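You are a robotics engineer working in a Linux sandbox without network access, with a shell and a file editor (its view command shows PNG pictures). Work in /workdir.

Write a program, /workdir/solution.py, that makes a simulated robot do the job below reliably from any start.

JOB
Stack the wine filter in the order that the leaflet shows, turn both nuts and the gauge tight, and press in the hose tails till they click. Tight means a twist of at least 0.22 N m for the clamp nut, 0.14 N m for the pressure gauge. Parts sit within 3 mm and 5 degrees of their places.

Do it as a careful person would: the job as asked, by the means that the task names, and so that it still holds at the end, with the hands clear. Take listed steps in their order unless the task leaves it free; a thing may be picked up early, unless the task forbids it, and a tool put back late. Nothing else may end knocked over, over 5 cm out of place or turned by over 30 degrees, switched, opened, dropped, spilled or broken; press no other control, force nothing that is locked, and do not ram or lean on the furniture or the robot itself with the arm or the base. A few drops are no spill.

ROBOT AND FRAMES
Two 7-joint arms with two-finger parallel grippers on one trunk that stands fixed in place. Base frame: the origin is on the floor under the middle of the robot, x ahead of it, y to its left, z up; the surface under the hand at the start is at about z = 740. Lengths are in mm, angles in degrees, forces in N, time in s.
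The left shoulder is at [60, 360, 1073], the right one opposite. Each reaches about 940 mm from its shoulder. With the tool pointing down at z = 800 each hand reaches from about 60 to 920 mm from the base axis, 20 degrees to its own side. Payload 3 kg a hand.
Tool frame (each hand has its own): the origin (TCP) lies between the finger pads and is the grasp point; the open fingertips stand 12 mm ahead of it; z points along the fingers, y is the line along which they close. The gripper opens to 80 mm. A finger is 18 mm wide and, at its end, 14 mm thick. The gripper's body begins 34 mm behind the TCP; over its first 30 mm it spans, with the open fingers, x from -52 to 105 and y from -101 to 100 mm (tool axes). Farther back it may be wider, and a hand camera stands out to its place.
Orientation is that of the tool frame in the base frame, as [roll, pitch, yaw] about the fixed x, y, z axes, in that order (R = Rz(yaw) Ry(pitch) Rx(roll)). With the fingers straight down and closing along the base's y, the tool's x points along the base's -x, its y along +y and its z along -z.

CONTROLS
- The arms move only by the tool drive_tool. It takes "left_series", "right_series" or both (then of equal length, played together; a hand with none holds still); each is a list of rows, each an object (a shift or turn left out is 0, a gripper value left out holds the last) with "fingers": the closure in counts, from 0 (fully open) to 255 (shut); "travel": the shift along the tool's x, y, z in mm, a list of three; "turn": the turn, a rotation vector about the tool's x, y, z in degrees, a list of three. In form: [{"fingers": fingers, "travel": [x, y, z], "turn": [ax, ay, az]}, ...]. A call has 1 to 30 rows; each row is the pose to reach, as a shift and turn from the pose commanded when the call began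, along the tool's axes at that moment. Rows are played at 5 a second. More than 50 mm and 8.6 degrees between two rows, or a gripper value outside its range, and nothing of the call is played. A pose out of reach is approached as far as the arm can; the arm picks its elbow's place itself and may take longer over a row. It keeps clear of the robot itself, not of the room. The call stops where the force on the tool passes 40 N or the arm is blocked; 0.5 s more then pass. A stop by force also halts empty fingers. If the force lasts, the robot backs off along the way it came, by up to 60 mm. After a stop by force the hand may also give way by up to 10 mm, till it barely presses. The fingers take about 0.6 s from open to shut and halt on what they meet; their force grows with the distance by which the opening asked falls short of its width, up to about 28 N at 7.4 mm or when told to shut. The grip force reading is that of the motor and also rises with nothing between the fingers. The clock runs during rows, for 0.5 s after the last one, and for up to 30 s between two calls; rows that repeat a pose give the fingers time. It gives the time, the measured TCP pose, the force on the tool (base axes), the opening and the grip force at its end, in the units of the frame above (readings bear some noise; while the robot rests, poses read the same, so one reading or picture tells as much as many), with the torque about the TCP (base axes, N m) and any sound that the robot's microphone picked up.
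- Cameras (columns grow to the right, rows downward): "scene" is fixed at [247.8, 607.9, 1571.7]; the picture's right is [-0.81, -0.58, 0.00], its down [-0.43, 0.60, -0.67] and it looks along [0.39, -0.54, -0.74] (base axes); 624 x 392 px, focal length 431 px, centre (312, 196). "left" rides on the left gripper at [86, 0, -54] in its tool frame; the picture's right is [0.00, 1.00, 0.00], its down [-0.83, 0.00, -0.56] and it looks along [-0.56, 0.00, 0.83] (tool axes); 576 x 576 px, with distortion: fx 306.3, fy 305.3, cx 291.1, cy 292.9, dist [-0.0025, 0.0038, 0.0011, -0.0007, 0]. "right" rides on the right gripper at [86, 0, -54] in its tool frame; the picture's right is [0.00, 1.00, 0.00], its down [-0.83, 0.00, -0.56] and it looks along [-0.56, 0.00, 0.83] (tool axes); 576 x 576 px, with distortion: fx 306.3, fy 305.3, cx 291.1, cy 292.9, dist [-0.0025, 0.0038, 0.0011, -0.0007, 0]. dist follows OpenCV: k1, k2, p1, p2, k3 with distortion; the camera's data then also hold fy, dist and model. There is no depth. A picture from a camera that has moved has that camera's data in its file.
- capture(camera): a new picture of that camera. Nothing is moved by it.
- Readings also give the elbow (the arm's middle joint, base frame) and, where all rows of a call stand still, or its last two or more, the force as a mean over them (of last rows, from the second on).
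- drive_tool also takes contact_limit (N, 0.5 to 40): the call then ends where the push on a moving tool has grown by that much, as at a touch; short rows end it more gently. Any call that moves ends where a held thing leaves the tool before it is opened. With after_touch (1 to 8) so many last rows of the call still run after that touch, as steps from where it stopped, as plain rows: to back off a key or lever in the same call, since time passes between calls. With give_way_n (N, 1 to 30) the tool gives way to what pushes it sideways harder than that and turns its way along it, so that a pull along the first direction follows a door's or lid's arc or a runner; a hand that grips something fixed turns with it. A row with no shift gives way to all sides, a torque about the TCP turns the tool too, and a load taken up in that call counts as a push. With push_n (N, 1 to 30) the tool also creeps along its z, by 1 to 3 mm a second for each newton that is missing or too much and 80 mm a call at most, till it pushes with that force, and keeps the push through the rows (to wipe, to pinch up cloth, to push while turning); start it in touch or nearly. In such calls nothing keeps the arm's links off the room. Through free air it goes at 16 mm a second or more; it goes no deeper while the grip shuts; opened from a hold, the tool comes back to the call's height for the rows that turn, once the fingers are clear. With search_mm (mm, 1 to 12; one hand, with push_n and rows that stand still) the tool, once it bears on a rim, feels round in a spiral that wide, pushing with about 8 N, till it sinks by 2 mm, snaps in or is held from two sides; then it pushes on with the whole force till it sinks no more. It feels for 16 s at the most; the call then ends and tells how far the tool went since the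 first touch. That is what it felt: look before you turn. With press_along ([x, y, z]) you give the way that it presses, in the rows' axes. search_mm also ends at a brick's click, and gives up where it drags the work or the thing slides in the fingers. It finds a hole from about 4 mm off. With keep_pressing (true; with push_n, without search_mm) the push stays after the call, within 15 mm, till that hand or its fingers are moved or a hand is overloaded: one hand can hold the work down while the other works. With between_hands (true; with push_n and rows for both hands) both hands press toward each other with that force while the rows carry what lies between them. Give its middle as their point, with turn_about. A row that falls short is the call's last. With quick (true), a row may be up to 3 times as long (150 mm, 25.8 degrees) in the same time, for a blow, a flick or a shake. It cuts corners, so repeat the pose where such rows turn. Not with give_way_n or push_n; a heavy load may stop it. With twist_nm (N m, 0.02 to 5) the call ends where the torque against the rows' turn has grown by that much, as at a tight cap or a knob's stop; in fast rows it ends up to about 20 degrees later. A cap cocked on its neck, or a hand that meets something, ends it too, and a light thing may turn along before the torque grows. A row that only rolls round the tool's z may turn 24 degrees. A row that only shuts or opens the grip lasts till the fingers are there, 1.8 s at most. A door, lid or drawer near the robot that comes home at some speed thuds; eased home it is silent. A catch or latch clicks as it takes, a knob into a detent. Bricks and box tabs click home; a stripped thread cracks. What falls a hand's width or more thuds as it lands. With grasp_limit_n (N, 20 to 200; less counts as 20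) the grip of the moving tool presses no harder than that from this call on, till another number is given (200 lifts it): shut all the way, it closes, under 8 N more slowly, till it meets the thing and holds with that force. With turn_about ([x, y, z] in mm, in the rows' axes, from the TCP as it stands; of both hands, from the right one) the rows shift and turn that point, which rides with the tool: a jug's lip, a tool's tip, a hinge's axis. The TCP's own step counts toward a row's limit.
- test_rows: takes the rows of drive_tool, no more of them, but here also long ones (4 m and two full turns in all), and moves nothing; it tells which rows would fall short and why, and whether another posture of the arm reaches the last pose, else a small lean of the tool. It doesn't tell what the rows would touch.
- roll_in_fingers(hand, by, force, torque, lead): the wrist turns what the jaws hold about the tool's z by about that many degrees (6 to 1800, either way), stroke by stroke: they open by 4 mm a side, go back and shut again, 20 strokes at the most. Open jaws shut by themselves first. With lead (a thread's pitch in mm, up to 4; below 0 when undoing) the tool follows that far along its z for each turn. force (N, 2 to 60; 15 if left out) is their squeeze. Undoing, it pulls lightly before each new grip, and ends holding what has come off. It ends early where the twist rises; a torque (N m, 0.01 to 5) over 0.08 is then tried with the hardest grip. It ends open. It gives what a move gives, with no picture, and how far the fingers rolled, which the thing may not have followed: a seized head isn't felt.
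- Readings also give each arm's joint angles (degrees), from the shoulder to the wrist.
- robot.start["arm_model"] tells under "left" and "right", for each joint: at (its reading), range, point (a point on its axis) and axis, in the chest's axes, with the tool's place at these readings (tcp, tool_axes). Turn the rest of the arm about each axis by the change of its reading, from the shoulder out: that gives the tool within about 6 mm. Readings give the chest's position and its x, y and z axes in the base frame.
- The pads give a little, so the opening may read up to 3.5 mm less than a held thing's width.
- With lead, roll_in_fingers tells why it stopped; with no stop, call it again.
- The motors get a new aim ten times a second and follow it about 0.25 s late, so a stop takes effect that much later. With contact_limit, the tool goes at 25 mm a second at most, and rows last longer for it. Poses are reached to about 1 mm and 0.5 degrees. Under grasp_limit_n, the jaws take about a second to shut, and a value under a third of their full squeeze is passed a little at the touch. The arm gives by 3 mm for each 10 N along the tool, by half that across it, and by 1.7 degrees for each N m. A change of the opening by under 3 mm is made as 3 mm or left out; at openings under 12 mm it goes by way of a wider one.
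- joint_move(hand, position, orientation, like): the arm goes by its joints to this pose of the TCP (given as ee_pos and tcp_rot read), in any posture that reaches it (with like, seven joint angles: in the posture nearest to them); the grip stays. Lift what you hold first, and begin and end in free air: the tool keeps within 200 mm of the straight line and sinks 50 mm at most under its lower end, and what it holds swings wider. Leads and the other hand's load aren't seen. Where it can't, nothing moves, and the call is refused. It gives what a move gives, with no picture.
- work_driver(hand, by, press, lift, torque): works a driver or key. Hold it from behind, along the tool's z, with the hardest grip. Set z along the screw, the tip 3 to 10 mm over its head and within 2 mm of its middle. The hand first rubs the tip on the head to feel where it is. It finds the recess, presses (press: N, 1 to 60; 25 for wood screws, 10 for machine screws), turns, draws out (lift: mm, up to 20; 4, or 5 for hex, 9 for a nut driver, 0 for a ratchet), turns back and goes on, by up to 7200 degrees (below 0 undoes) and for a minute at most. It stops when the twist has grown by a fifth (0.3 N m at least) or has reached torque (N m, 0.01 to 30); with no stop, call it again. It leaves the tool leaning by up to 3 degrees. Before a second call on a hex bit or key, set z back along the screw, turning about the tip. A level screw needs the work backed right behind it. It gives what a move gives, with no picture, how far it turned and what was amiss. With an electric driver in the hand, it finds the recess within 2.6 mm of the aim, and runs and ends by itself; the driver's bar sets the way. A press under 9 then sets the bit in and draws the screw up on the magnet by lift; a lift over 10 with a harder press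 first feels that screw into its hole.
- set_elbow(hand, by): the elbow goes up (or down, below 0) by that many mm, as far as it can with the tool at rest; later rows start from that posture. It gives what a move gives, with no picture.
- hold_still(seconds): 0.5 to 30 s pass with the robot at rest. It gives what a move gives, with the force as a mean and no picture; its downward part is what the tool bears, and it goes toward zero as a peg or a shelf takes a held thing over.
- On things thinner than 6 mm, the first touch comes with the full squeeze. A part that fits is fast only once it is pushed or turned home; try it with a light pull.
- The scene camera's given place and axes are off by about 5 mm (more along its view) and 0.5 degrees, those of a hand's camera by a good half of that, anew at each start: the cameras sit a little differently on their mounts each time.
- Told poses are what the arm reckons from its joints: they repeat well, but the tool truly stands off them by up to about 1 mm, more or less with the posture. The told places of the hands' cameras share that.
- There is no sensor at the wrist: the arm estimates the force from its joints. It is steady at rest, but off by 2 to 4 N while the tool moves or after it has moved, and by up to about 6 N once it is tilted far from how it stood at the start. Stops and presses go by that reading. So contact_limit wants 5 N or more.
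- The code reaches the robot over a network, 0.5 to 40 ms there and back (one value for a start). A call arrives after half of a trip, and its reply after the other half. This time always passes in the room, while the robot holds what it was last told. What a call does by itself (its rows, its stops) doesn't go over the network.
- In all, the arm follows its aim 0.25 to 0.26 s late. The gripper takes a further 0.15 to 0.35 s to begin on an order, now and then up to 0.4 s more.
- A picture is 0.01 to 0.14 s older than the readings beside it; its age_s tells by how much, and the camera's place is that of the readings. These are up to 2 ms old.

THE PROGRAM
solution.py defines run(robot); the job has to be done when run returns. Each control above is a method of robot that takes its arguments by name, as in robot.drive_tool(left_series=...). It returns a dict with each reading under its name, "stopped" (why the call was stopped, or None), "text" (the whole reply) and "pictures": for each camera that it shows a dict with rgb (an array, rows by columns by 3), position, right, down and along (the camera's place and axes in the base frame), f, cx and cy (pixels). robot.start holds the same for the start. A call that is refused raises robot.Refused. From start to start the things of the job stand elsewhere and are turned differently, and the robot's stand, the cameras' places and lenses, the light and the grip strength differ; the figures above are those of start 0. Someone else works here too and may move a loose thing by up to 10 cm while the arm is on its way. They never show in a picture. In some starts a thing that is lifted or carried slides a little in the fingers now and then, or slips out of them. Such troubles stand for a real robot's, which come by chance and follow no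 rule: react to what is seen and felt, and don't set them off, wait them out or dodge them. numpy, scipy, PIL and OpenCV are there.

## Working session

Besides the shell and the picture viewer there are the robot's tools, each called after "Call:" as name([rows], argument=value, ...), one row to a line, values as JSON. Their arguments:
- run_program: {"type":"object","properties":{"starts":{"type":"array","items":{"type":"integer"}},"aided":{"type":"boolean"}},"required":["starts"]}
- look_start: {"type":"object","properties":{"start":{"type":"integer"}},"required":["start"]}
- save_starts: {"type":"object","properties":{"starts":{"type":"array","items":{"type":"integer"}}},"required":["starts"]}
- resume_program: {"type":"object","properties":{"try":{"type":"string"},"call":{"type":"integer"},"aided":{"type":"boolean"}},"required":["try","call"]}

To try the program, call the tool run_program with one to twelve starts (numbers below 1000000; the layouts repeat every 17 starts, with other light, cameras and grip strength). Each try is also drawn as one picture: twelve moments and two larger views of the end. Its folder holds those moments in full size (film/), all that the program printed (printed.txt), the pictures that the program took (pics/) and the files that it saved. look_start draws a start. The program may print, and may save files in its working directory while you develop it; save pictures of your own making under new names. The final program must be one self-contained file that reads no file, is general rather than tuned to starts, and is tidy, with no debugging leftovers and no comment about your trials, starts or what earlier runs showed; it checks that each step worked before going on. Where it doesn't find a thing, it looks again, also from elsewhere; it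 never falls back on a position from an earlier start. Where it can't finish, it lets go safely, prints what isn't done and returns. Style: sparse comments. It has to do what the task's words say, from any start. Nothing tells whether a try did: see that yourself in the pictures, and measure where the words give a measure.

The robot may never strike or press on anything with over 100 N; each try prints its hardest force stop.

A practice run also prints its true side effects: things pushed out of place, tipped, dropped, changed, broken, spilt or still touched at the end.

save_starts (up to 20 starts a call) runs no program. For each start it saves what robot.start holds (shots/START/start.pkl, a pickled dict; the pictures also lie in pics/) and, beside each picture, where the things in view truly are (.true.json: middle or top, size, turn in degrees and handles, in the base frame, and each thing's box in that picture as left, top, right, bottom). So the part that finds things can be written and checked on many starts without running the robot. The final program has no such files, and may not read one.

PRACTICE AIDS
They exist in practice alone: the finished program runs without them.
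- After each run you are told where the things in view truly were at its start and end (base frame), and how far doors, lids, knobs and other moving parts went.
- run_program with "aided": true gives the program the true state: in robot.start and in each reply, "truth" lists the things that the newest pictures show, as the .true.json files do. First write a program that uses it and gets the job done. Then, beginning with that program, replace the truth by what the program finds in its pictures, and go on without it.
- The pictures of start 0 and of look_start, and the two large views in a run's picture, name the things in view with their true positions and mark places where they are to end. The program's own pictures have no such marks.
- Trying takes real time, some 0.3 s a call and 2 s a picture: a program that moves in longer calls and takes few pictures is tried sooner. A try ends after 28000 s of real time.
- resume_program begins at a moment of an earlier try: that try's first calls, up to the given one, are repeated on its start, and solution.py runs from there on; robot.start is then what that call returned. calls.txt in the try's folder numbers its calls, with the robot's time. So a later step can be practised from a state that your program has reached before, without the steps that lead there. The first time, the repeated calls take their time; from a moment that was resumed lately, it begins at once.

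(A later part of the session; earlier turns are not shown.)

```bash
cd /workdir; wc -l src/*.py; cat build.sh; cat src/a_core.py src/b_kit.py
```

```text
  224 src/a_core.py
  181 src/b_kit.py
  213 src/c_see.py
  175 src/d_world.py
  264 src/e_arm.py
  520 src/f_job.py
   76 src/z_dev.py
 1653 total
#!/bin/bash
# ./build.sh [final | extra.py]
cd /workdir
if [ "$1" = final ]; then cat src/[a-y]_*.py | grep -v '#D$' | sed 's/^\( *\)#F /\1/' > solution.py; else cat src/[a-z]_*.py $1 > solution.py; fi
python -m py_compile solution.py && wc -l solution.py
"""Assembles the wine filter.

Every thing is known by its shape and colours. It is found by its colours in the hand cameras' pictures and then
measured by laying its edges on those in the pictures. Each part is looked at before it is gripped, measured again in
the fingers, lowered till it touches, and looked at once more in its place.
"""
import cv2
import numpy as np
from scipy import ndimage
from scipy.spatial.transform import Rotation

TABLE = 740.0
UP = np.array([0.0, 0.0, 1.0])


# ---------------------------------------------------------------- geometry

def norm(v):
    return np.linalg.norm(v, axis=-1)


def unit(v):
    return v / (norm(v)[..., None] + 1e-12)


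def turn(vec):
    return cv2.Rodrigues(np.radians(np.asarray(vec, float)))[0]


def turn_of(R):
    return Rotation.from_matrix(R[:3, :3]).as_rotvec(degrees=True)


def pose(p=(0, 0, 0), R=None):
    T = np.eye(4)
    T[:3, 3] = p
    if R is not None:
        T[:3, :3] = R
    return T


def flat(p, yaw=0.0):
    return pose(p, turn([0, 0, yaw]))


def inv(T):
    return pose(-T[:3, :3].T @ T[:3, 3], T[:3, :3].T)


def carry(T, P):
    return np.asarray(P, float) @ T[:3, :3].T + T[:3, 3]


def shifted(T, d):
    return pose(T[:3, 3] + d, T[:3, :3])


def nudged(T, x, about=None):
    """T shifted by x[:3] and turned by x[3:], both along the outer frame's axes."""
    about = T[:3, 3] if about is None else about
    R = turn(x[3:6])
    return pose(about + x[:3] + R @ (T[:3, 3] - about), R @ T[:3, :3])


def heading(v):
    return np.degrees(np.arctan2(v[1], v[0]))


def way(angle):
    return np.array([np.cos(np.radians(angle)), np.sin(np.radians(angle)), 0.0])


def wrap(angle, period=360.0):
    return (angle + period / 2) % period - period / 2


def between(a, b):
    return np.degrees(np.arccos(np.clip(unit(a) @ unit(b), -1, 1)))


def apart(a, b):
    return np.hypot(a[0] - b[0], a[1] - b[1])


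def aligning(a, b):
    return turn(unit(np.cross(a, b) + [1e-9, 0, 0]) * between(a, b))


def lattice(*axes):
    return np.stack(np.meshgrid(*axes, indexing="ij"), -1).reshape(-1, len(axes))


# ---------------------------------------------------------------- shapes

# Bounds of log brightness, red over green and yellow over blue, all against the table top.
PAINTS = {
    "table": ((-0.9, 0.3), (-0.035, 0.04), (-0.055, 0.08)),
    "white": ((-0.35, 0.8), (-0.09, 0.02), (-0.22, -0.06)),
    "grey": ((-0.6, 0.7), (-0.11, 0.0), (-0.27, -0.08)),
    "steel": ((-1.3, 0.8), (-0.13, 0.03), (-0.3, -0.055)),
    "slate": ((-1.0, -0.33), (-0.14, -0.02), (-0.32, -0.11)),
    "black": ((-4.0, -0.85), (-0.25, 0.15), (-0.45, 0.12)),
    "hole": ((-4.0, -0.5), (-1.0, 1.0), (-1.5, 2.0)),
    "blue": ((-2.0, 0.1), (-0.85, -0.22), (-1.5, -0.5)),
    "yellow": ((-1.6, 0.2), (0.04, 0.33), (0.8, 2.3)),
    "brown": ((-1.4, -0.1), (0.19, 0.42), (0.26, 0.7)),
    "brass": ((-2.2, 0.3), (0.06, 0.5), (0.35, 2.3)),
    "red": ((-2.2, 0.0), (0.5, 1.8), (0.05, 1.0)),
    "green": ((-2.2, 0.0), (-1.4, -0.3), (-0.25, 0.5)),
}
PAINT_NUMBER = {name: i for i, name in enumerate(PAINTS)}


class Prism:
    """An upright solid; side gives the distance from its outline."""

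    def __init__(self, side, lo, hi, paint):
        self.side, self.lo, self.hi, self.paint = side, np.array(lo, float), np.array(hi, float), paint

    def distance(self, X):
        side = self.side(X[:, 0], X[:, 1])
        cap = np.maximum(self.lo[2] - X[:, 2], X[:, 2] - self.hi[2])
        return np.minimum(np.maximum(side, cap), 0) + np.hypot(np.maximum(side, 0), np.maximum(cap, 0))


def cylinder(r, z0, z1, paint, at=(0, 0)):
    return Prism(lambda x, y: np.hypot(x - at[0], y - at[1]) - r,
                 (at[0] - r, at[1] - r, z0), (at[0] + r, at[1] + r, z1), paint)


def block(xs, ys, zs, paint="grey"):
    def side(x, y):
        x, y = np.maximum(xs[0] - x, x - xs[1]), np.maximum(ys[0] - y, y - ys[1])
        return np.minimum(np.maximum(x, y), 0) + np.hypot(np.maximum(x, 0), np.maximum(y, 0))
    return Prism(side, *zip(xs, ys, zs), paint)


class Shape:
    """The solids, coloured spots and edges of a thing, in its own frame."""

    def __init__(self, *solids):
        self.solids, self.spots, self.curves, self.flanks = list(solids), [], [], []
        self.sides_seen = {}

    def curve(self, P, tangent, weight=1.0, dark=False):
        self.curves.append(np.c_[P, tangent, np.full(len(P), weight), np.full(len(P), dark)])

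    def ring(self, r, z, at=(0, 0), n=40, **how):
        a = np.arange(n) * 2 * np.pi / n
        self.curve(np.c_[at[0] + r * np.cos(a), at[1] + r * np.sin(a), np.full(n, z)],
                   np.c_[-np.sin(a), np.cos(a), np.zeros(n)], **how)

    def line(self, a, b, n=24, **how):
        a, b = np.array(a, float), np.array(b, float)
        self.curve(a + np.linspace(0.06, 0.94, n)[:, None] * (b - a), np.tile(unit(b - a), (n, 1)), **how)

    def rectangle(self, xs, ys, z, **how):
        for x, y in zip(xs, ys):
            self.line((x, ys[0], z), (x, ys[1], z), **how)
            self.line((xs[0], y, z), (xs[1], y, z), **how)

    def flank(self, r, z0, z1, at=(0, 0), weight=1.0):
        self.flanks.append((r, np.linspace(z0, z1, int(4 + (z1 - z0) ** 0.65))[1:-1], np.array(at, float), weight))

    def finish(self, step):
        """Spreads points over the surface, step apart."""
        self.lo = np.min([solid.lo for solid in self.solids], axis=0)
        self.hi = np.max([solid.hi for solid in self.solids], axis=0)
        self.middle = (self.lo + self.hi) / 2
        self.radius = norm(self.hi - self.lo) / 2
        found = []
        for solid in self.solids:
            counts = np.maximum(np.round((solid.hi - solid.lo) / step), 1).astype(int)
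            X = lattice(*(lo + (hi - lo) * (np.arange(n + 2) - 0.5) / n for lo, hi, n in zip(solid.lo, solid.hi, counts)))
            d = solid.distance(X)
            X, d = X[(d > 0) & (d < step)], d[(d > 0) & (d < step)]
            normal = unit(np.stack([solid.distance(X + 0.01 * e) - d for e in np.eye(3)], 1))
            X = X - d[:, None] * normal
            found.append(np.c_[X, normal, np.full(len(X), PAINT_NUMBER[solid.paint])][self.distance(X + normal) > 0.3])
        found = np.vstack(found)
        self.points, self.normals, self.paints = found[:, :3], found[:, 3:6], found[:, 6].astype(int)
        for spot in self.spots:
            self.paints[spot.distance(self.points) < 0.01] = PAINT_NUMBER[spot.paint]
        return self

    def distance(self, X):
        return np.min([solid.distance(X) for solid in self.solids], axis=0)

    def hides(self, P, eye, margin=-0.25):
        span, to = norm(eye - P), unit(eye - P)
        gone, hidden, live = np.full(len(P), 0.6), np.zeros(len(P), bool), np.arange(len(P))
        for step in range(40):
            if not len(live):
                break
            d = self.distance(P[live] + to[live] * gone[live, None])
            hidden[live[d < margin]] = True
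            gone[live] += np.maximum(d - margin, 0.6 + 0.08 * step)
            live = live[(d >= margin) & (gone[live] < span[live] - 20)]
        return hidden

    def side_seen(self, eye):
        """The surface points that an eye sees, with weights that also give the lesser colours a say."""
        key = tuple(np.round(unit(eye - self.middle) * 5))
        if key not in self.sides_seen:
            facing = (unit(eye - self.points) * self.normals).sum(1)
            seen = np.flatnonzero(facing > 0.15)
            seen = seen[~self.hides(self.points[seen], eye)]
            area = np.bincount(self.paints[seen], facing[seen])
            self.sides_seen[key] = seen, facing[seen] / np.sqrt(area[self.paints[seen]] + 3)
        return self.sides_seen[key]

    def edges(self, eye):
        rows = list(self.curves)
        for r, zs, at, weight in self.flanks:
            to = eye[:2] - at
            spread = np.arccos(min(1.0, r / (np.hypot(*to) + 1e-9)))
            for a in np.arctan2(to[1], to[0]) + np.array([-spread, spread]):
                row = np.tile([at[0] + r * np.cos(a), at[1] + r * np.sin(a), 0, 0, 0, 1, weight * (spread > 0.3), 0],
                              (len(zs), 1))
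                row[:, 2] = zs
                rows.append(row)
        return np.vstack(rows)


# ---------------------------------------------------------------- the kit

ROD_SPAN, ROD_TOP = 65.0, 139.0
DECK, FIRST_TOP, PORT_TOP = 17.3, 31.8, 30.7
DECK_X, DECK_Y = (-89.5, 44.7), (-94.0, 94.0)
PORTS = {"red tail": (-65.0, 52.0), "green tail": (-65.0, -52.0)}
WAIST, TIP = 29.0, 12.0
FACE_ANGLE = np.degrees(np.arcsin((WAIST - TIP) / ROD_SPAN))
PITCH, PLATE, RECESS, RECESS_RADIUS, GROOVES = 15.0, 14.8, 4.5, 24.5, (7.47, 13.5, 19.5)
HEAD, BOSS, SPACER, SPIGOT, STEM = 14.3, 25.7, 15.8, 11.3, 9.0
TRAY_X, TRAY_Y, TRAY_TOP = (-120.5, 120.5), (-105.8, 105.8), 5.0
POSTS, POST_TOP = ((-86.5, -70), (-86.5, 0), (-86.5, 70), (-23.5, -35), (-23.5, 35)), 17.0
SOCKETS, SOCKET_TOP = ((96.8, -75), (96.8, 0), (96.8, 75)), 21.3


def lozenge(z0, z1, paint, bore=0.0, across=False):
    s, c = np.sin(np.radians(FACE_ANGLE)), np.cos(np.radians(FACE_ANGLE))

    def side(x, y):
        x, y = (np.abs(y), np.abs(x)) if across else (np.abs(x), np.abs(y))
        along, rho = x * c - y * s, np.hypot(x, y)
        d = np.where(along < 0, rho - WAIST, np.where(along > ROD_SPAN * c, np.hypot(x - ROD_SPAN, y) - TIP,
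                                                      x * s + y * c - WAIST))
        return np.maximum(d, bore - rho) if bore else d
    half = (WAIST, ROD_SPAN + TIP) if across else (ROD_SPAN + TIP, WAIST)
    return Prism(side, (-half[0], -half[1], z0), (*half, z1), paint)


def turned_shape(*sections):
    shape = Shape()
    for r, z0, z1, paint, weight in sections:
        shape.solids.append(cylinder(r, z0, z1, paint))
        shape.flank(r, z0, z1, weight=weight)
    return shape


def disc_shape(paint):
    shape = Shape(cylinder(23.5, 0, 4.5, paint))
    shape.ring(23.5, 4.3, n=64)
    shape.ring(23.5, 0.2, n=64, weight=0.6)
    return shape.finish(4)


def plate_shape(paint, head=False):
    top = HEAD if head else PLATE
    if head:
        shape = Shape(lozenge(0, top, paint), cylinder(11.9, 0, BOSS, paint))
        shape.spots.append(cylinder(5.3, BOSS - 1, BOSS, "hole"))
        shape.ring(11.9, BOSS, n=30)
        shape.ring(5.3, BOSS, n=20)
        shape.flank(11.9, top, BOSS)
    else:
        shape = Shape(lozenge(0, top - RECESS, paint), lozenge(top - RECESS, top, paint, RECESS_RADIUS))
        shape.ring(RECESS_RADIUS, top, weight=0.5)
        for r in GROOVES:
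            shape.ring(r, top - RECESS + 0.3, n=30, dark=True)
    a = np.radians(np.r_[np.array([0.3, 0.9]) * FACE_ANGLE, np.full(12, FACE_ANGLE), np.linspace(26, 83, 5)])
    u = np.r_[0, 0, np.linspace(0.04, 0.96, 12), np.ones(5)]
    r = WAIST + u * (TIP - WAIST)
    for z, weight in ((top, 1.0), (0.2, 0.6)):
        for mirror in lattice((1, -1), (1, -1), (1,)):
            shape.curve(np.c_[u * ROD_SPAN + r * np.sin(a), r * np.cos(a), np.full(len(a), z)] * mirror,
                        np.c_[np.cos(a), -np.sin(a), np.zeros(len(a))] * mirror, weight)
        for x in (-ROD_SPAN, ROD_SPAN):
            shape.ring(4.45, z, (x, 0), 16)
    return shape.finish(5)


def spacer_shape():
    shape = turned_shape((11, 0, SPACER, "white", 1))
    shape.spots.append(cylinder(4.3, 0, SPACER, "hole"))
    for z in (0.3, SPACER - 0.2):
        shape.ring(11, z)
        shape.ring(4.55, z, n=24)
    return shape.finish(2.2)


def nut_shape():
    shape = turned_shape((8.4, 0, 8.5, "brass", 1), (16, 8.5, 20, "black", 0.5))
    shape.spots.append(cylinder(4.5, 0, 20, "hole"))
    shape.ring(16, 19.8, weight=0.6)
    shape.ring(16, 8.8, weight=0.6)
    shape.ring(4.8, 20, n=24)
    shape.ring(8.4, 0, n=24)
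    shape.ring(4.3, 0, n=16)
    return shape.finish(3)


def gauge_shape():
    shape = turned_shape((4.65, 0, STEM, "brass", 1), (8, STEM, 19, "brass", 0.4), (20, 19, 39, "black", 1))
    shape.spots.append(cylinder(18, 38, 39, "white"))
    shape.ring(20, 19.2, n=48)
    shape.ring(20, 38.4, n=48, weight=0.6)
    shape.ring(18.3, 39, n=48)
    shape.ring(3.7, 0, n=12)
    return shape.finish(3.5)


def tail_shape(paint):
    shape = turned_shape((5.6, 0, SPIGOT, "steel", 1), (10.8, SPIGOT, 29, paint, 1), (4.8, 29, 50, "steel", 0.7))
    shape.ring(10.8, SPIGOT)
    shape.ring(10.8, 29)
    shape.ring(4.9, 0, n=14)
    shape.ring(4.1, 50, n=14)
    return shape.finish(2.5)


def base_shape():
    shape = Shape(block(DECK_X, DECK_Y, (0, DECK)), lozenge(DECK, FIRST_TOP - RECESS, "grey", across=True),
                  lozenge(DECK, FIRST_TOP, "grey", RECESS_RADIUS, across=True))
    shape.rectangle(DECK_X, DECK_Y, DECK + 0.3, weight=0.5)
    for r in GROOVES:
        shape.ring(r, FIRST_TOP - RECESS + 0.3, n=30, dark=True)
    for paint, port, y in zip(("red", "green"), PORTS.values(), (ROD_SPAN, -ROD_SPAN)):
        shape.solids += [cylinder(11.85, DECK, PORT_TOP, "steel", port), cylinder(4, DECK, ROD_TOP, "steel", (0, y))]
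        shape.spots.append(cylinder(17.5, DECK - 1, DECK + 0.3, paint, port))
        shape.ring(17.75, DECK + 0.3, port)
        shape.ring(11.85, PORT_TOP - 0.4, port, 30, weight=0.5)
        shape.ring(5.9, PORT_TOP - 0.4, port, 20, weight=0.5)
        shape.flank(3.95, FIRST_TOP + 3, ROD_TOP - 2, (0, y), 0.6)
    return shape.finish(6)


def tray_shape():
    shape = Shape(block(TRAY_X, TRAY_Y, (0, TRAY_TOP), "slate"), *(cylinder(15, 0, POST_TOP, "slate", p) for p in POSTS))
    shape.rectangle(TRAY_X, TRAY_Y, TRAY_TOP, n=40)
    for p in SOCKETS:
        shape.solids.append(cylinder(11.75, 0, SOCKET_TOP, "slate", p))
        shape.ring(11.75, SOCKET_TOP, p, 20, weight=0.5)
        shape.ring(5.7, SOCKET_TOP, p, 20)
    return shape.finish(10)


class Kind:
    """A sort of part: its shape, its main colour and that patch's radius, the ways in which it can rest (tilt of
    its axis, height of its middle), and the width and height at which it is gripped."""

    def __init__(self, name, count, shape, paints, patch, rests, width=0, grip=0):
        self.name, self.count, self.shape, self.paints, self.patch = name, count, shape, paints.split(), patch
        self.rests, self.width, self.grip = rests, width, grip
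        self.family = name.split()[-1]

    def resting(self, spot, rest, yaw):
        R = turn([0, 0, yaw]) @ turn([0, rest[0], 0])
        return pose(spot + rest[1] * UP - R @ self.shape.middle, R)


KINDS = {kind.name: kind for kind in (
    *(Kind(f"{c} disc", n, disc_shape(c), c, 23, [(0, 2.25)], 47, 13.7) for c, n in (("white", 2), ("black", 1), ("brown", 2))),
    *(Kind(f"{c} plate", 2, plate_shape(c), c, 29, [(0, PLATE / 2)], 58, 14.5) for c in ("blue", "yellow")),
    Kind("head plate", 1, plate_shape("grey", head=True), "grey", 29, [(0, BOSS / 2)], 58, 14.5),
    Kind("spacer", 2, spacer_shape(), "white", 11, [(0, SPACER / 2), (90, 11)], 22, 15),
    Kind("nut", 2, nut_shape(), "black", 16, [(0, 10), (180, 10), (90, 16)], 33, 17),
    Kind("gauge", 1, gauge_shape(), "black white", 20, [(0, 19.5), (180, 19.5), (90, 20)], 40, 32),
    *(Kind(f"{c} tail", 1, tail_shape(c), c, 10, [(90, 10.8), (0, 25)], 21.6, 26) for c in ("red", "green")))}
BASE, TRAY = base_shape(), tray_shape()
BARE_RECESS = Shape(cylinder(RECESS_RADIUS, -1, 0, "grey"))
for radius in GROOVES:
    BARE_RECESS.ring(radius, 0.3, n=30, dark=True)
BARE_RECESS.finish(10)
TRAY_KIND = Kind("tray", 1, TRAY, "slate", 100, [(0, SOCKET_TOP / 2)])

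# The leaflet's x runs up the page and its y to the page's left, from the middle of its lower edge.
LEAFLET = Shape(block((0, 297), (-210, 210), (-4, 0), "steel"))
LEAFLET.rectangle((0, 297), (-210, 210), 0, n=40)
LEAFLET.finish(15)
LEAFLET_STANCE = pose((0, 0, 4), turn([0, -60, 0]))

FINGER = Shape(block((-9, 9), (0, 14), (-8, 12)), block((-10, 10), (5, 19), (-18, -8)),
               block((-11, 11), (10, 26), (-34, -18))).finish(4)
PALM = Shape(block((-20, 20), (-101, 101), (-112, -34)), block((-52, -32), (-16, 16), (-83, -46)),
             block((75, 104), (-12, 12), (-76, -48)), block((100, 112), (-12, 12), (-85, -60)),
             block((20, 55), (-6, 6), (-102, -80)), block((55, 85), (-6, 6), (-90, -68)),
             block((-32, 32), (-95, 105), (-150, -112)), cylinder(46, -260, -112, "grey")).finish(7)
MOUNT = pose((86, 0, -54), turn([0, -34.15, 0]) @ turn([0, 0, 90]))


def hand_parts(tool, opening):
    return [(FINGER, tool @ flat((0, s * opening / 2, 0), 90 - 90 * s)) for s in (1, -1)] + [(PALM, tool)]
```

```bash
cd /workdir; cat src/c_see.py
```

```text
# ---------------------------------------------------------------- pictures

class View:
    """A hand camera's picture, with the tool's pose and the camera's pose on the tool."""

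    def __init__(self, picture, tool, opening, camera):
        self.rgb = np.ascontiguousarray(picture["rgb"])
        self.soft = cv2.GaussianBlur(self.rgb.astype(np.float32), (0, 0), 0.7)
        self.focal = np.array([picture["f"], picture.get("fy", picture["f"])])
        self.centre = np.array([picture["cx"], picture["cy"]])
        self.dist = np.array(picture.get("dist", np.zeros(5)), float)
        self.size = np.array(self.rgb.shape[1::-1])
        self.tool, self.opening, self.camera = tool, opening, camera
        self.colours = self.open = None

    @property
    def T(self):
        return self.tool @ self.camera.mount

    def pixels(self, Q):
        depth = np.maximum(Q[..., 2], 1e-3)
        x, y = np.clip(Q[..., 0] / depth, -3, 3), np.clip(Q[..., 1] / depth, -3, 3)
        k1, k2, p1, p2, k3 = self.dist
        r = x * x + y * y
        s = 1 + r * (k1 + r * (k2 + r * k3))
        return np.stack([x * s + 2 * p1 * x * y + p2 * (r + 2 * x * x),
                         y * s + 2 * p2 * x * y + p1 * (r + 2 * y * y)], -1) * self.focal + self.centre

    def project(self, P):
        return self.pixels(carry(inv(self.T), P))

    def meet(self, uv, z):
        """Where the ray through a pixel comes down to the height z."""
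        T = self.T
        ray = T[:3, :3] @ np.r_[(uv - self.centre) / self.focal, 1]
        return T[:3, 3] + ray * (z - T[2, 3]) / min(ray[2], -0.05)

    def scale(self, P):
        return self.focal[0] / max(carry(inv(self.T), P)[2], 20)

    def inside(self, uv, border):
        return ((uv > border) & (uv < self.size - border)).all(-1)

    def at(self, uv):
        uv = np.clip(np.rint(uv).astype(int), 0, self.size - 1)
        return uv[..., 1], uv[..., 0]

    def blank(self, shape, T, margin=3):
        """Takes the pixels that a shape covers out of the open ones."""
        for solid in shape.solids:
            Q = carry(inv(self.T) @ T, lattice(*np.linspace(solid.lo, solid.hi, 7).T))
            if (Q[:, 2] > 15).any():
                hull = cv2.convexHull(np.rint(self.pixels(Q[Q[:, 2] > 15])).astype(np.int32))
                cv2.fillConvexPoly(self.open, hull, 0)
                cv2.polylines(self.open, [hull], True, 0, 2 * margin + 1)

    def classify(self):
        """Works out how well each pixel agrees with each of the paints."""
        if self.colours is not None:
            return
        self.open = np.pad(np.ones(self.size[::-1] - 6, np.uint8), 3)
        for shape, T in hand_parts(self.tool, self.opening)[:2] + [(Shape(PALM.solids[0]), self.tool)]:
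            self.blank(shape, T)
        r, g, b = cv2.split(np.log(cv2.GaussianBlur(self.soft, (0, 0), 0.6) + 4) - self.camera.table)
        light, ruddy, warm = (r + g + b) / 3, r - g, (r + g) / 2 - b
        bare = ((np.abs(ruddy) < 0.03) & (np.abs(warm) < 0.04) & (light > -0.6) & (self.open > 0)).astype(np.float32)
        around = [cv2.blur(cv2.blur(image, (91, 91)), (91, 91)) for image in (bare * light, bare)]
        light -= np.maximum((around[0] - 0.005) / (around[1] + 0.05), -0.3)
        self.colours = np.ones((len(PAINTS), *light.shape), np.float32)
        for agreement, bounds in zip(self.colours, PAINTS.values()):
            for value, (lo, hi), blur in zip((light, ruddy, warm), bounds, (0.2, 0.04, 0.04)):
                np.minimum(agreement, 0.5 + np.minimum(value - lo, hi - value) / blur, out=agreement)
        np.maximum(self.colours, 0, out=self.colours)

    def patches(self, paint, least):
        """The middles and radii, in pixels, of the patches of a paint."""
        mask = ndimage.binary_fill_holes((self.colours[PAINT_NUMBER[paint]] > 0.5) & (self.open > 0))
        depth = cv2.GaussianBlur(cv2.distanceTransform(mask.astype(np.uint8), cv2.DIST_L2, 5), (0, 0), 1)
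        rows, columns = np.nonzero((depth == cv2.dilate(depth, np.ones((9, 9)))) & (depth > least))
        found = []
        for i in np.argsort(-depth[rows, columns]):
            uv = np.array([columns[i], rows[i]], float)
            if all(apart(uv, other) > radius for other, radius in found):
                found.append((uv, depth[rows[i], columns[i]]))
        return found

    def likeness(self, kind, T, shifts=np.zeros((1, 3)), spill_weight=0.8):
        """For each shift of a part: how well the colours agree with it, less the share of the pixels just round
        it that have its main colour too; and how much of it is in the open."""
        shape, paint = kind.shape, kind.paints[0]
        seen, weight = shape.side_seen(carry(inv(T), self.T[:3, 3]))
        weight = weight * (0.25 + np.maximum(shape.normals[seen] @ T[2, :3], 0))
        uv, middle = self.project(carry(T, shape.points[seen])), carry(T, shape.middle)
        hull = cv2.convexHull(uv.astype(np.float32))[:, 0]
        hull = np.vstack([hull, hull[:1]])
        run = np.r_[0, np.cumsum(norm(np.diff(hull, axis=0)))]
        halo = np.stack([np.interp(np.linspace(0, run[-1], 40, endpoint=False), run, c) for c in hull.T], 1)
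        out = unit(np.roll(halo, -1, 0) - np.roll(halo, 1, 0))[:, ::-1] * [1, -1]
        halo = halo + out * np.sign(((halo - uv.mean(0)) * out).sum()) * (2 + 3 * self.scale(middle))
        slide = (self.project(middle + shifts) - self.project(middle))[:, None]
        within, round_it = self.at(uv + slide), self.at(halo + slide)
        known = self.open[within] * weight
        agreement = (self.colours[(shape.paints[seen], *within)] * known).sum(1) / (known.sum(1) + 1e-6)
        spill = (self.colours[PAINT_NUMBER[paint]][round_it] * self.open[round_it]).sum(1)
        return agreement - spill_weight * spill / (self.open[round_it].sum(1) + 1.0), known.sum(1) / weight.sum()

    def scan(self, kind, rest, spot, yaws, span):
        """The resting pose, within span of a spot, in which a part agrees best with the colours."""
        for _ in range(2):
            shifts = lattice(*[np.linspace(-span, span, 11)] * 2, [0])
            agreement, share = np.stack([self.likeness(kind, kind.resting(spot, rest, yaw), shifts) for yaw in yaws], 1)
            merit = agreement * np.minimum(share / 0.85, 1)
            i, k = np.unravel_index(merit.argmax(), merit.shape)
            if merit[i, k] < 0.33:
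                return None
            spot, yaw, span = spot + shifts[k], yaws[i], span / 4
            yaws = yaws[i] + (yaws[1] - yaws[0]) * np.linspace(-0.6, 0.6, 5) if len(yaws) > 1 else yaws
        return kind.resting(spot, rest, yaw)

    def edge_offsets(self, uv, normal, dark, reach):
        """How far along each normal the nearest edge (or dark line) lies, and its strength."""
        s = np.arange(-reach - 2.0, reach + 2.1, 0.5)
        line = uv[:, None] + s[:, None] * normal[:, None]
        aside = (normal[:, ::-1] * [-1.1, 1.1])[:, None]
        c = sum(cv2.remap(self.soft, (line + k * aside).astype(np.float32), None, cv2.INTER_CUBIC,
                          borderMode=cv2.BORDER_REPLICATE) for k in (-1, 0, 1)) / 3
        grey = c.mean(2)
        step = np.sqrt(((c[:, 5:-3] - c[:, 3:-5]) ** 2).mean(2))
        valley = np.maximum(grey[:, 1:-7] + grey[:, 7:-1] - 2 * grey[:, 4:-4], 0) / 2
        strength = np.where(dark[:, None], valley, step) * 10 / np.sqrt(np.abs(grey).mean(1, keepdims=True) + 10)
        offsets, before, mid, after = s[5:-5], strength[:, :-2], strength[:, 1:-1], strength[:, 2:]
        merit = np.where((mid >= before) & (mid > after), np.sqrt(mid) * np.exp(-(offsets / reach) ** 2), 0)
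        i, k = np.arange(len(mid)), merit.argmax(1)
        a, b, c = before[i, k], mid[i, k], after[i, k]
        fine = np.clip(0.25 * (a - c) / np.minimum(a - 2 * b + c, -1e-6), -0.25, 0.25)
        return offsets[k] + fine, np.where(merit[i, k] > 0, b, 0)

    def visible_edges(self, shape, T, blockers):
        """T and the blockers' poses are in the base frame."""
        eye = self.T[:3, 3]
        E = shape.edges(carry(inv(T), eye))
        E = E[self.inside(self.project(carry(T, E[:, :3])), 8) & (E[:, 6] > 0)]
        E = E[~shape.hides(E[:, :3], carry(inv(T), eye))]
        for other, at in [*hand_parts(self.tool, self.opening)[:2], (Shape(PALM.solids[0]), self.tool), *blockers]:
            E = E[~other.hides(carry(inv(at) @ T, E[:, :3]), carry(inv(at), eye), 0.9)]
        return E


def fit_edges(sights, place, spread, reaches):
    """Finds the numbers x, of prior spread as given, that lay the shapes' edges on those in the pictures.

    sights holds (view, shape, blockers); place(x) gives each shape's pose in its camera's frame.
    Returns x and, for each sight, the share of its edges that were met.
    """
    spread = np.asarray(spread, float)
    x = np.zeros(len(spread))

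    def misses(x):
        return np.concatenate([((sight[0].pixels(carry(T, P)) - goal) * normal).sum(1)
                               for sight, T, (P, goal, normal, _) in zip(sights, place(x), marks)])

    for number, reach in enumerate(reaches):
        if number % 2 == 0:
            edges = [view.visible_edges(shape, view.T @ T, blockers) for (view, shape, blockers), T in zip(sights, place(x))]
        marks = []
        for (view, _, _), T, E in zip(sights, place(x), edges):
            uv = view.pixels(carry(T, E[:, :3]))
            normal = unit(view.pixels(carry(T, E[:, :3] + 0.1 * E[:, 3:6])) - uv)[:, ::-1] * [-1, 1]
            offset, strength = view.edge_offsets(uv, normal, E[:, 7] > 0, reach) if len(E) else np.zeros((2, 0))
            trust = E[:, 6] * np.clip((strength - 1.5) / 6, 0, 1) * ((E[:, 7] == 0) | (reach < 3))
            marks.append((E[:, :3], uv + offset[:, None] * normal, normal, trust))
        trust = np.concatenate([mark[3] for mark in marks])
        miss = misses(x)
        J = np.stack([(misses(x + 0.01 * e) - miss) / 0.01 for e in np.eye(len(x))], 1)
        step = np.zeros(len(x))
        for scale in np.geomspace(0.6 * reach, max(0.45, 0.2 * reach), 6):
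            w = trust / (1 + ((miss + J @ step) / scale) ** 2) ** 2
            step = -np.linalg.solve(J.T @ (w[:, None] * J) + np.diag(spread ** -2), J.T @ (w * miss) + x / spread ** 2)
        x = x + step
    met = np.split(trust * np.exp(-misses(x) ** 2), np.cumsum([len(E) for E in edges])[:-1])
    return x, [m.sum() / max(E[:, 6].sum(), 20) for m, E in zip(met, edges)]


def measure(views, shape, T, spread, blockers=(), reaches=(5, 3, 2, 1.5), axes=np.eye(4)):
    """The shape's pose near T, and the share of its edges met in each view; spread is along the given axes."""
    start, middle = inv(axes) @ T, carry(inv(axes) @ T, shape.middle)
    cameras = [inv(view.T) @ axes for view in views]
    x, met = fit_edges([(view, shape, blockers) for view in views],
                       lambda x: [camera @ nudged(start, x, middle) for camera in cameras], spread, reaches)
    return axes @ nudged(start, x, middle), met


class Camera:
    """What is learnt about a hand's camera: its pose on the tool and the log colour that the table has for it."""

    def __init__(self):
        self.mount, self.table = MOUNT, None

    def balance(self, views):
        spots = lattice(np.arange(350, 800, 10), np.arange(-550, 550, 10), [TABLE])
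        seen = []
        for view in views:
            uv = view.project(spots)
            seen.append(np.log(view.soft[view.at(uv[view.inside(uv, 10) & (uv[:, 1] < 0.64 * view.size[1])])] + 4))
        seen = np.vstack(seen)
        tint = seen - seen.mean(1, keepdims=True)
        usual = np.median(tint, axis=0)
        for limit in (0.08, 0.04, 0.03):
            bare = norm(tint - usual) < limit
            usual = np.median(tint[bare], axis=0)
        self.table = (usual + np.median(seen[bare].mean(1))).astype(np.float32)
```

```bash
cd /workdir; cat src/d_world.py
```

```text
# ---------------------------------------------------------------- the table top

ON_A_SURFACE = (6, 6, 0.7, 0.4, 0.4, 6)
ROUGHLY_LEVEL = (6, 6, 2.5, 3, 3, 8)


class Thing:
    def __init__(self, kind, T, merit=0.0, eye=None):
        self.kind, self.T, self.merit, self.eye = kind, T, merit, eye

    @property
    def middle(self):
        return carry(self.T, self.kind.shape.middle)


def within(p, xs, ys):
    return xs[0] < p[0] < xs[1] and ys[0] < p[1] < ys[1]


class World:
    """Where things are. The built parts' poses are in the frame of the filter's base."""

    def __init__(self):
        self.base = self.tray = self.leaflet = None
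        self.loose, self.built = [], []

    def filter_parts(self):
        return [(BASE, self.base)] + [(thing.kind.shape, self.base @ thing.T) for thing in self.built]

    def obstacles(self, without=None):
        found = [(shape, T) for shape, T in ((TRAY, self.tray), (LEAFLET, self.leaflet)) if T is not None]
        found += [] if self.base is None else self.filter_parts()
        return found + [(thing.kind.shape, thing.T) for thing in self.loose if thing is not without]

    def count(self, family):
        return sum(thing.kind.family == family for thing in self.built)

    def level(self):
        """The height of the stack's top over the table."""
        return FIRST_TOP + PITCH * self.count("plate")

    def room(self, p):
        return min(shape.distance(carry(inv(T), [p + 8 * UP]))[0] for shape, T in self.obstacles())

    def floor(self, p, kind):
        """The height of what a part at p would be resting on."""
        if self.base is not None and within(carry(inv(self.base), p), DECK_X, DECK_Y):
            on_stack = p[2] > TABLE + self.level() - RECESS and BASE.solids[1].side(*carry(inv(self.base), p)[:2]) < 0
            return TABLE + (self.level() if on_stack else DECK)
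        q = np.full(3, np.inf) if self.tray is None else carry(inv(self.tray), p)
        if kind.family == "disc" and min(apart(q, post) for post in POSTS) < 18:
            return TABLE + POST_TOP
        return TABLE + TRAY_TOP * within(q, TRAY_X, TRAY_Y)

    def settled(self, kind, T, tolerance):
        """The resting pose that T is nearly in, or else T itself."""
        middle, slope = carry(T, kind.shape.middle), between(T[:3, 2], UP)
        rest, floor = min(kind.rests, key=lambda rest: abs(rest[0] - slope)), self.floor(middle, kind)
        if abs(rest[0] - slope) > tolerance or abs(middle[2] - rest[1] - floor) > tolerance / 2:
            return T
        return kind.resting(np.r_[middle[:2], floor], rest, heading(T[:3, 2] if rest[0] % 180 else T[:3, 0] * T[2, 2]))

    def prepare(self, view):
        view.classify()
        if self.leaflet is not None:
            view.blank(LEAFLET, self.leaflet, 4)

    def find_leaflet(self, views):
        on_page = carry(LEAFLET_STANCE, lattice((8, 30, 70, 110), np.linspace(-200, 200, 11), [0]))
        beside = np.vstack([lattice((-8, -20), np.linspace(-200, 200, 11), [0]),
                            carry(LEAFLET_STANCE, lattice((0, 25, 50, 75), (-240, -220, 220, 240), [0]))])

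        def merit(options):
            a, table = np.radians(options[:, 2:]), []
            for P in (on_page, beside):
                X = np.stack([options[:, :1] + P[:, 0] * np.cos(a) - P[:, 1] * np.sin(a),
                              options[:, 1:2] + P[:, 0] * np.sin(a) + P[:, 1] * np.cos(a), TABLE + P[:, 2] + 0 * a], -1)
                pixels = [view.at(view.project(X)) for view in views]
                known = sum(view.open[at].sum(1) for view, at in zip(views, pixels))
                bare = sum((view.colours[0][at] * view.open[at]).sum(1) for view, at in zip(views, pixels))
                table.append((bare + 15) / (known + 30))
            return table[1] - table[0]

        options = lattice(np.arange(660, 1000, 15.0), np.arange(-300, 420, 30.0), np.arange(-24, 25, 4.0))
        for step in (6.0, 2.0):
            best = options[merit(options).argmax()]
            options = best + step * lattice(*[np.arange(-3, 4)] * 3) * [1, 2, 0.25]
        if merit(best[None])[0] > 0.45:
            self.leaflet = flat((*best[:2], TABLE), best[2]) @ LEAFLET_STANCE

    def find_tray(self, views):
        found = []
        for view in views:
            for uv, radius in view.patches("slate", 15)[:2]:
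                T = view.scan(TRAY_KIND, TRAY_KIND.rests[0], view.meet(uv, TABLE), np.arange(-30, 31, 10), 100)
                if T is not None:
                    T, met = measure(views, TRAY, T, (10, 10, 0.3, 0.05, 0.05, 4), reaches=(12, 8, 5, 3))
                    found.append((np.sort(met)[-2:].mean(), len(found), T))
        if found and max(found)[0] > 0.2:
            self.tray = max(found)[2]

    def find_base(self, views):
        """Goes by the two coloured rings round the ports."""
        found = []
        for view in views:
            rings = []
            for paint in ("red", "green"):
                mask = ((view.colours[PAINT_NUMBER[paint]] > 0.5) & (view.open > 0)).astype(np.uint8)
                outlines = cv2.findContours(cv2.dilate(mask, np.ones((3, 3))), cv2.RETR_EXTERNAL, cv2.CHAIN_APPROX_NONE)[0]
                rings.append([view.meet(np.array(cv2.minEnclosingCircle(o)[0]), TABLE + DECK) for o in outlines if len(o) > 25])
            for red, green in ((r, g) for r in rings[0] for g in rings[1] if 85 < apart(r, g) < 125):
                yaw = heading(red - green) - 90
                T = flat((red + green) / 2 - DECK * UP - way(yaw) * PORTS["red tail"][0], yaw)
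                T, met = measure([view], BASE, T, ON_A_SURFACE, [(t.kind.shape, T @ t.T) for t in self.built], (7, 5, 3, 2, 1.5))
                found.append((met[0], len(found), T))
        if found and max(found)[0] > 0.3:
            self.base = max(found)[2]
            return True
        return False

    def sight(self, view, kind, rest, uv):
        """The part of this kind that rests in this way round a pixel, if there is one."""
        floor = self.floor(view.meet(uv, TABLE + self.level() + rest[1]), kind)
        if floor < TABLE + self.level():
            floor = TABLE + POST_TOP * (kind.family == "disc")
        for _ in range(2):
            floor = self.floor(view.meet(uv, floor + rest[1]), kind)
        yaws = np.arange(0, 180, 10) if kind.family == "plate" else np.arange(0, 360, 20) if rest[0] % 180 else [0]
        T = view.scan(kind, rest, view.meet(uv, floor + rest[1]) - rest[1] * UP, yaws, 0.9 * kind.patch)
        if T is None:
            return None
        T, met = measure([view], kind.shape, T, ROUGHLY_LEVEL)
        agreement, share = view.likeness(kind, T)
        if share[0] > 0.6 and agreement[0] > 0.4 and met[0] > 0.35:
            merit = (agreement[0] + 2 * met[0]) / 3 * min(1, 0.5 + 0.55 * share[0])
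            return Thing(kind, self.settled(kind, T, 8), merit - 0.08 * (rest is not kind.rests[0]), view.T[:3, 3])

    def sightings(self, view, kinds):
        self.prepare(view)
        found = []
        for kind in kinds:
            for uv, radius in (patch for paint in kind.paints for patch in view.patches(paint, 2.5)):
                p = view.meet(uv, TABLE + 10)
                if 0.35 < radius / view.scale(p) / kind.patch < 1.7 and within(p, (150, 1000), (-800, 900)):
                    found += [self.sight(view, kind, rest, uv) for rest in kind.rests]
        return [thing for thing in found if thing]

    def hidden(self, thing, eye):
        return any(shape.hides(carry(inv(T), thing.middle[None]), carry(inv(T), eye), 0.3)[0]
                   for shape, T in self.obstacles(thing) if shape is not TRAY)

    def observe(self, views):
        """Takes in what the views show, and forgets the things that they show to be gone."""
        kinds = [kind for kind in KINDS.values() if sum(thing.kind is kind for thing in self.built) < kind.count]
        seen = [thing for view in views for thing in self.sightings(view, kinds)]
        for thing in self.loose:
            checks = [view.likeness(thing.kind, thing.T) for view in views if not self.hidden(thing, view.T[:3, 3])]
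            gone = any(share[0] > 0.85 and agreement[0] < 0.25 for agreement, share in checks)
            renewed = any(other.kind is thing.kind and other.merit > min(thing.merit - 0.1, 0.65)
                          and apart(other.middle, thing.middle) < thing.kind.patch for other in seen)
            if not gone and not renewed:
                seen.append(thing)
        self.loose = []
        for thing in sorted(seen, key=lambda t: -t.merit):
            middle, kind = thing.middle, thing.kind
            if thing.merit < 0.48 or sum(other.kind is kind for other in self.loose + self.built) >= kind.count:
                continue
            if any(apart(middle, other.middle) < 0.6 * (min(kind.patch, 20) + min(other.kind.patch, 20)) for other in self.loose):
                continue
            if thing.eye is None or not self.hidden(thing, thing.eye):
                self.loose.append(thing)
        for thing in self.loose:
            thing.eye = None
```

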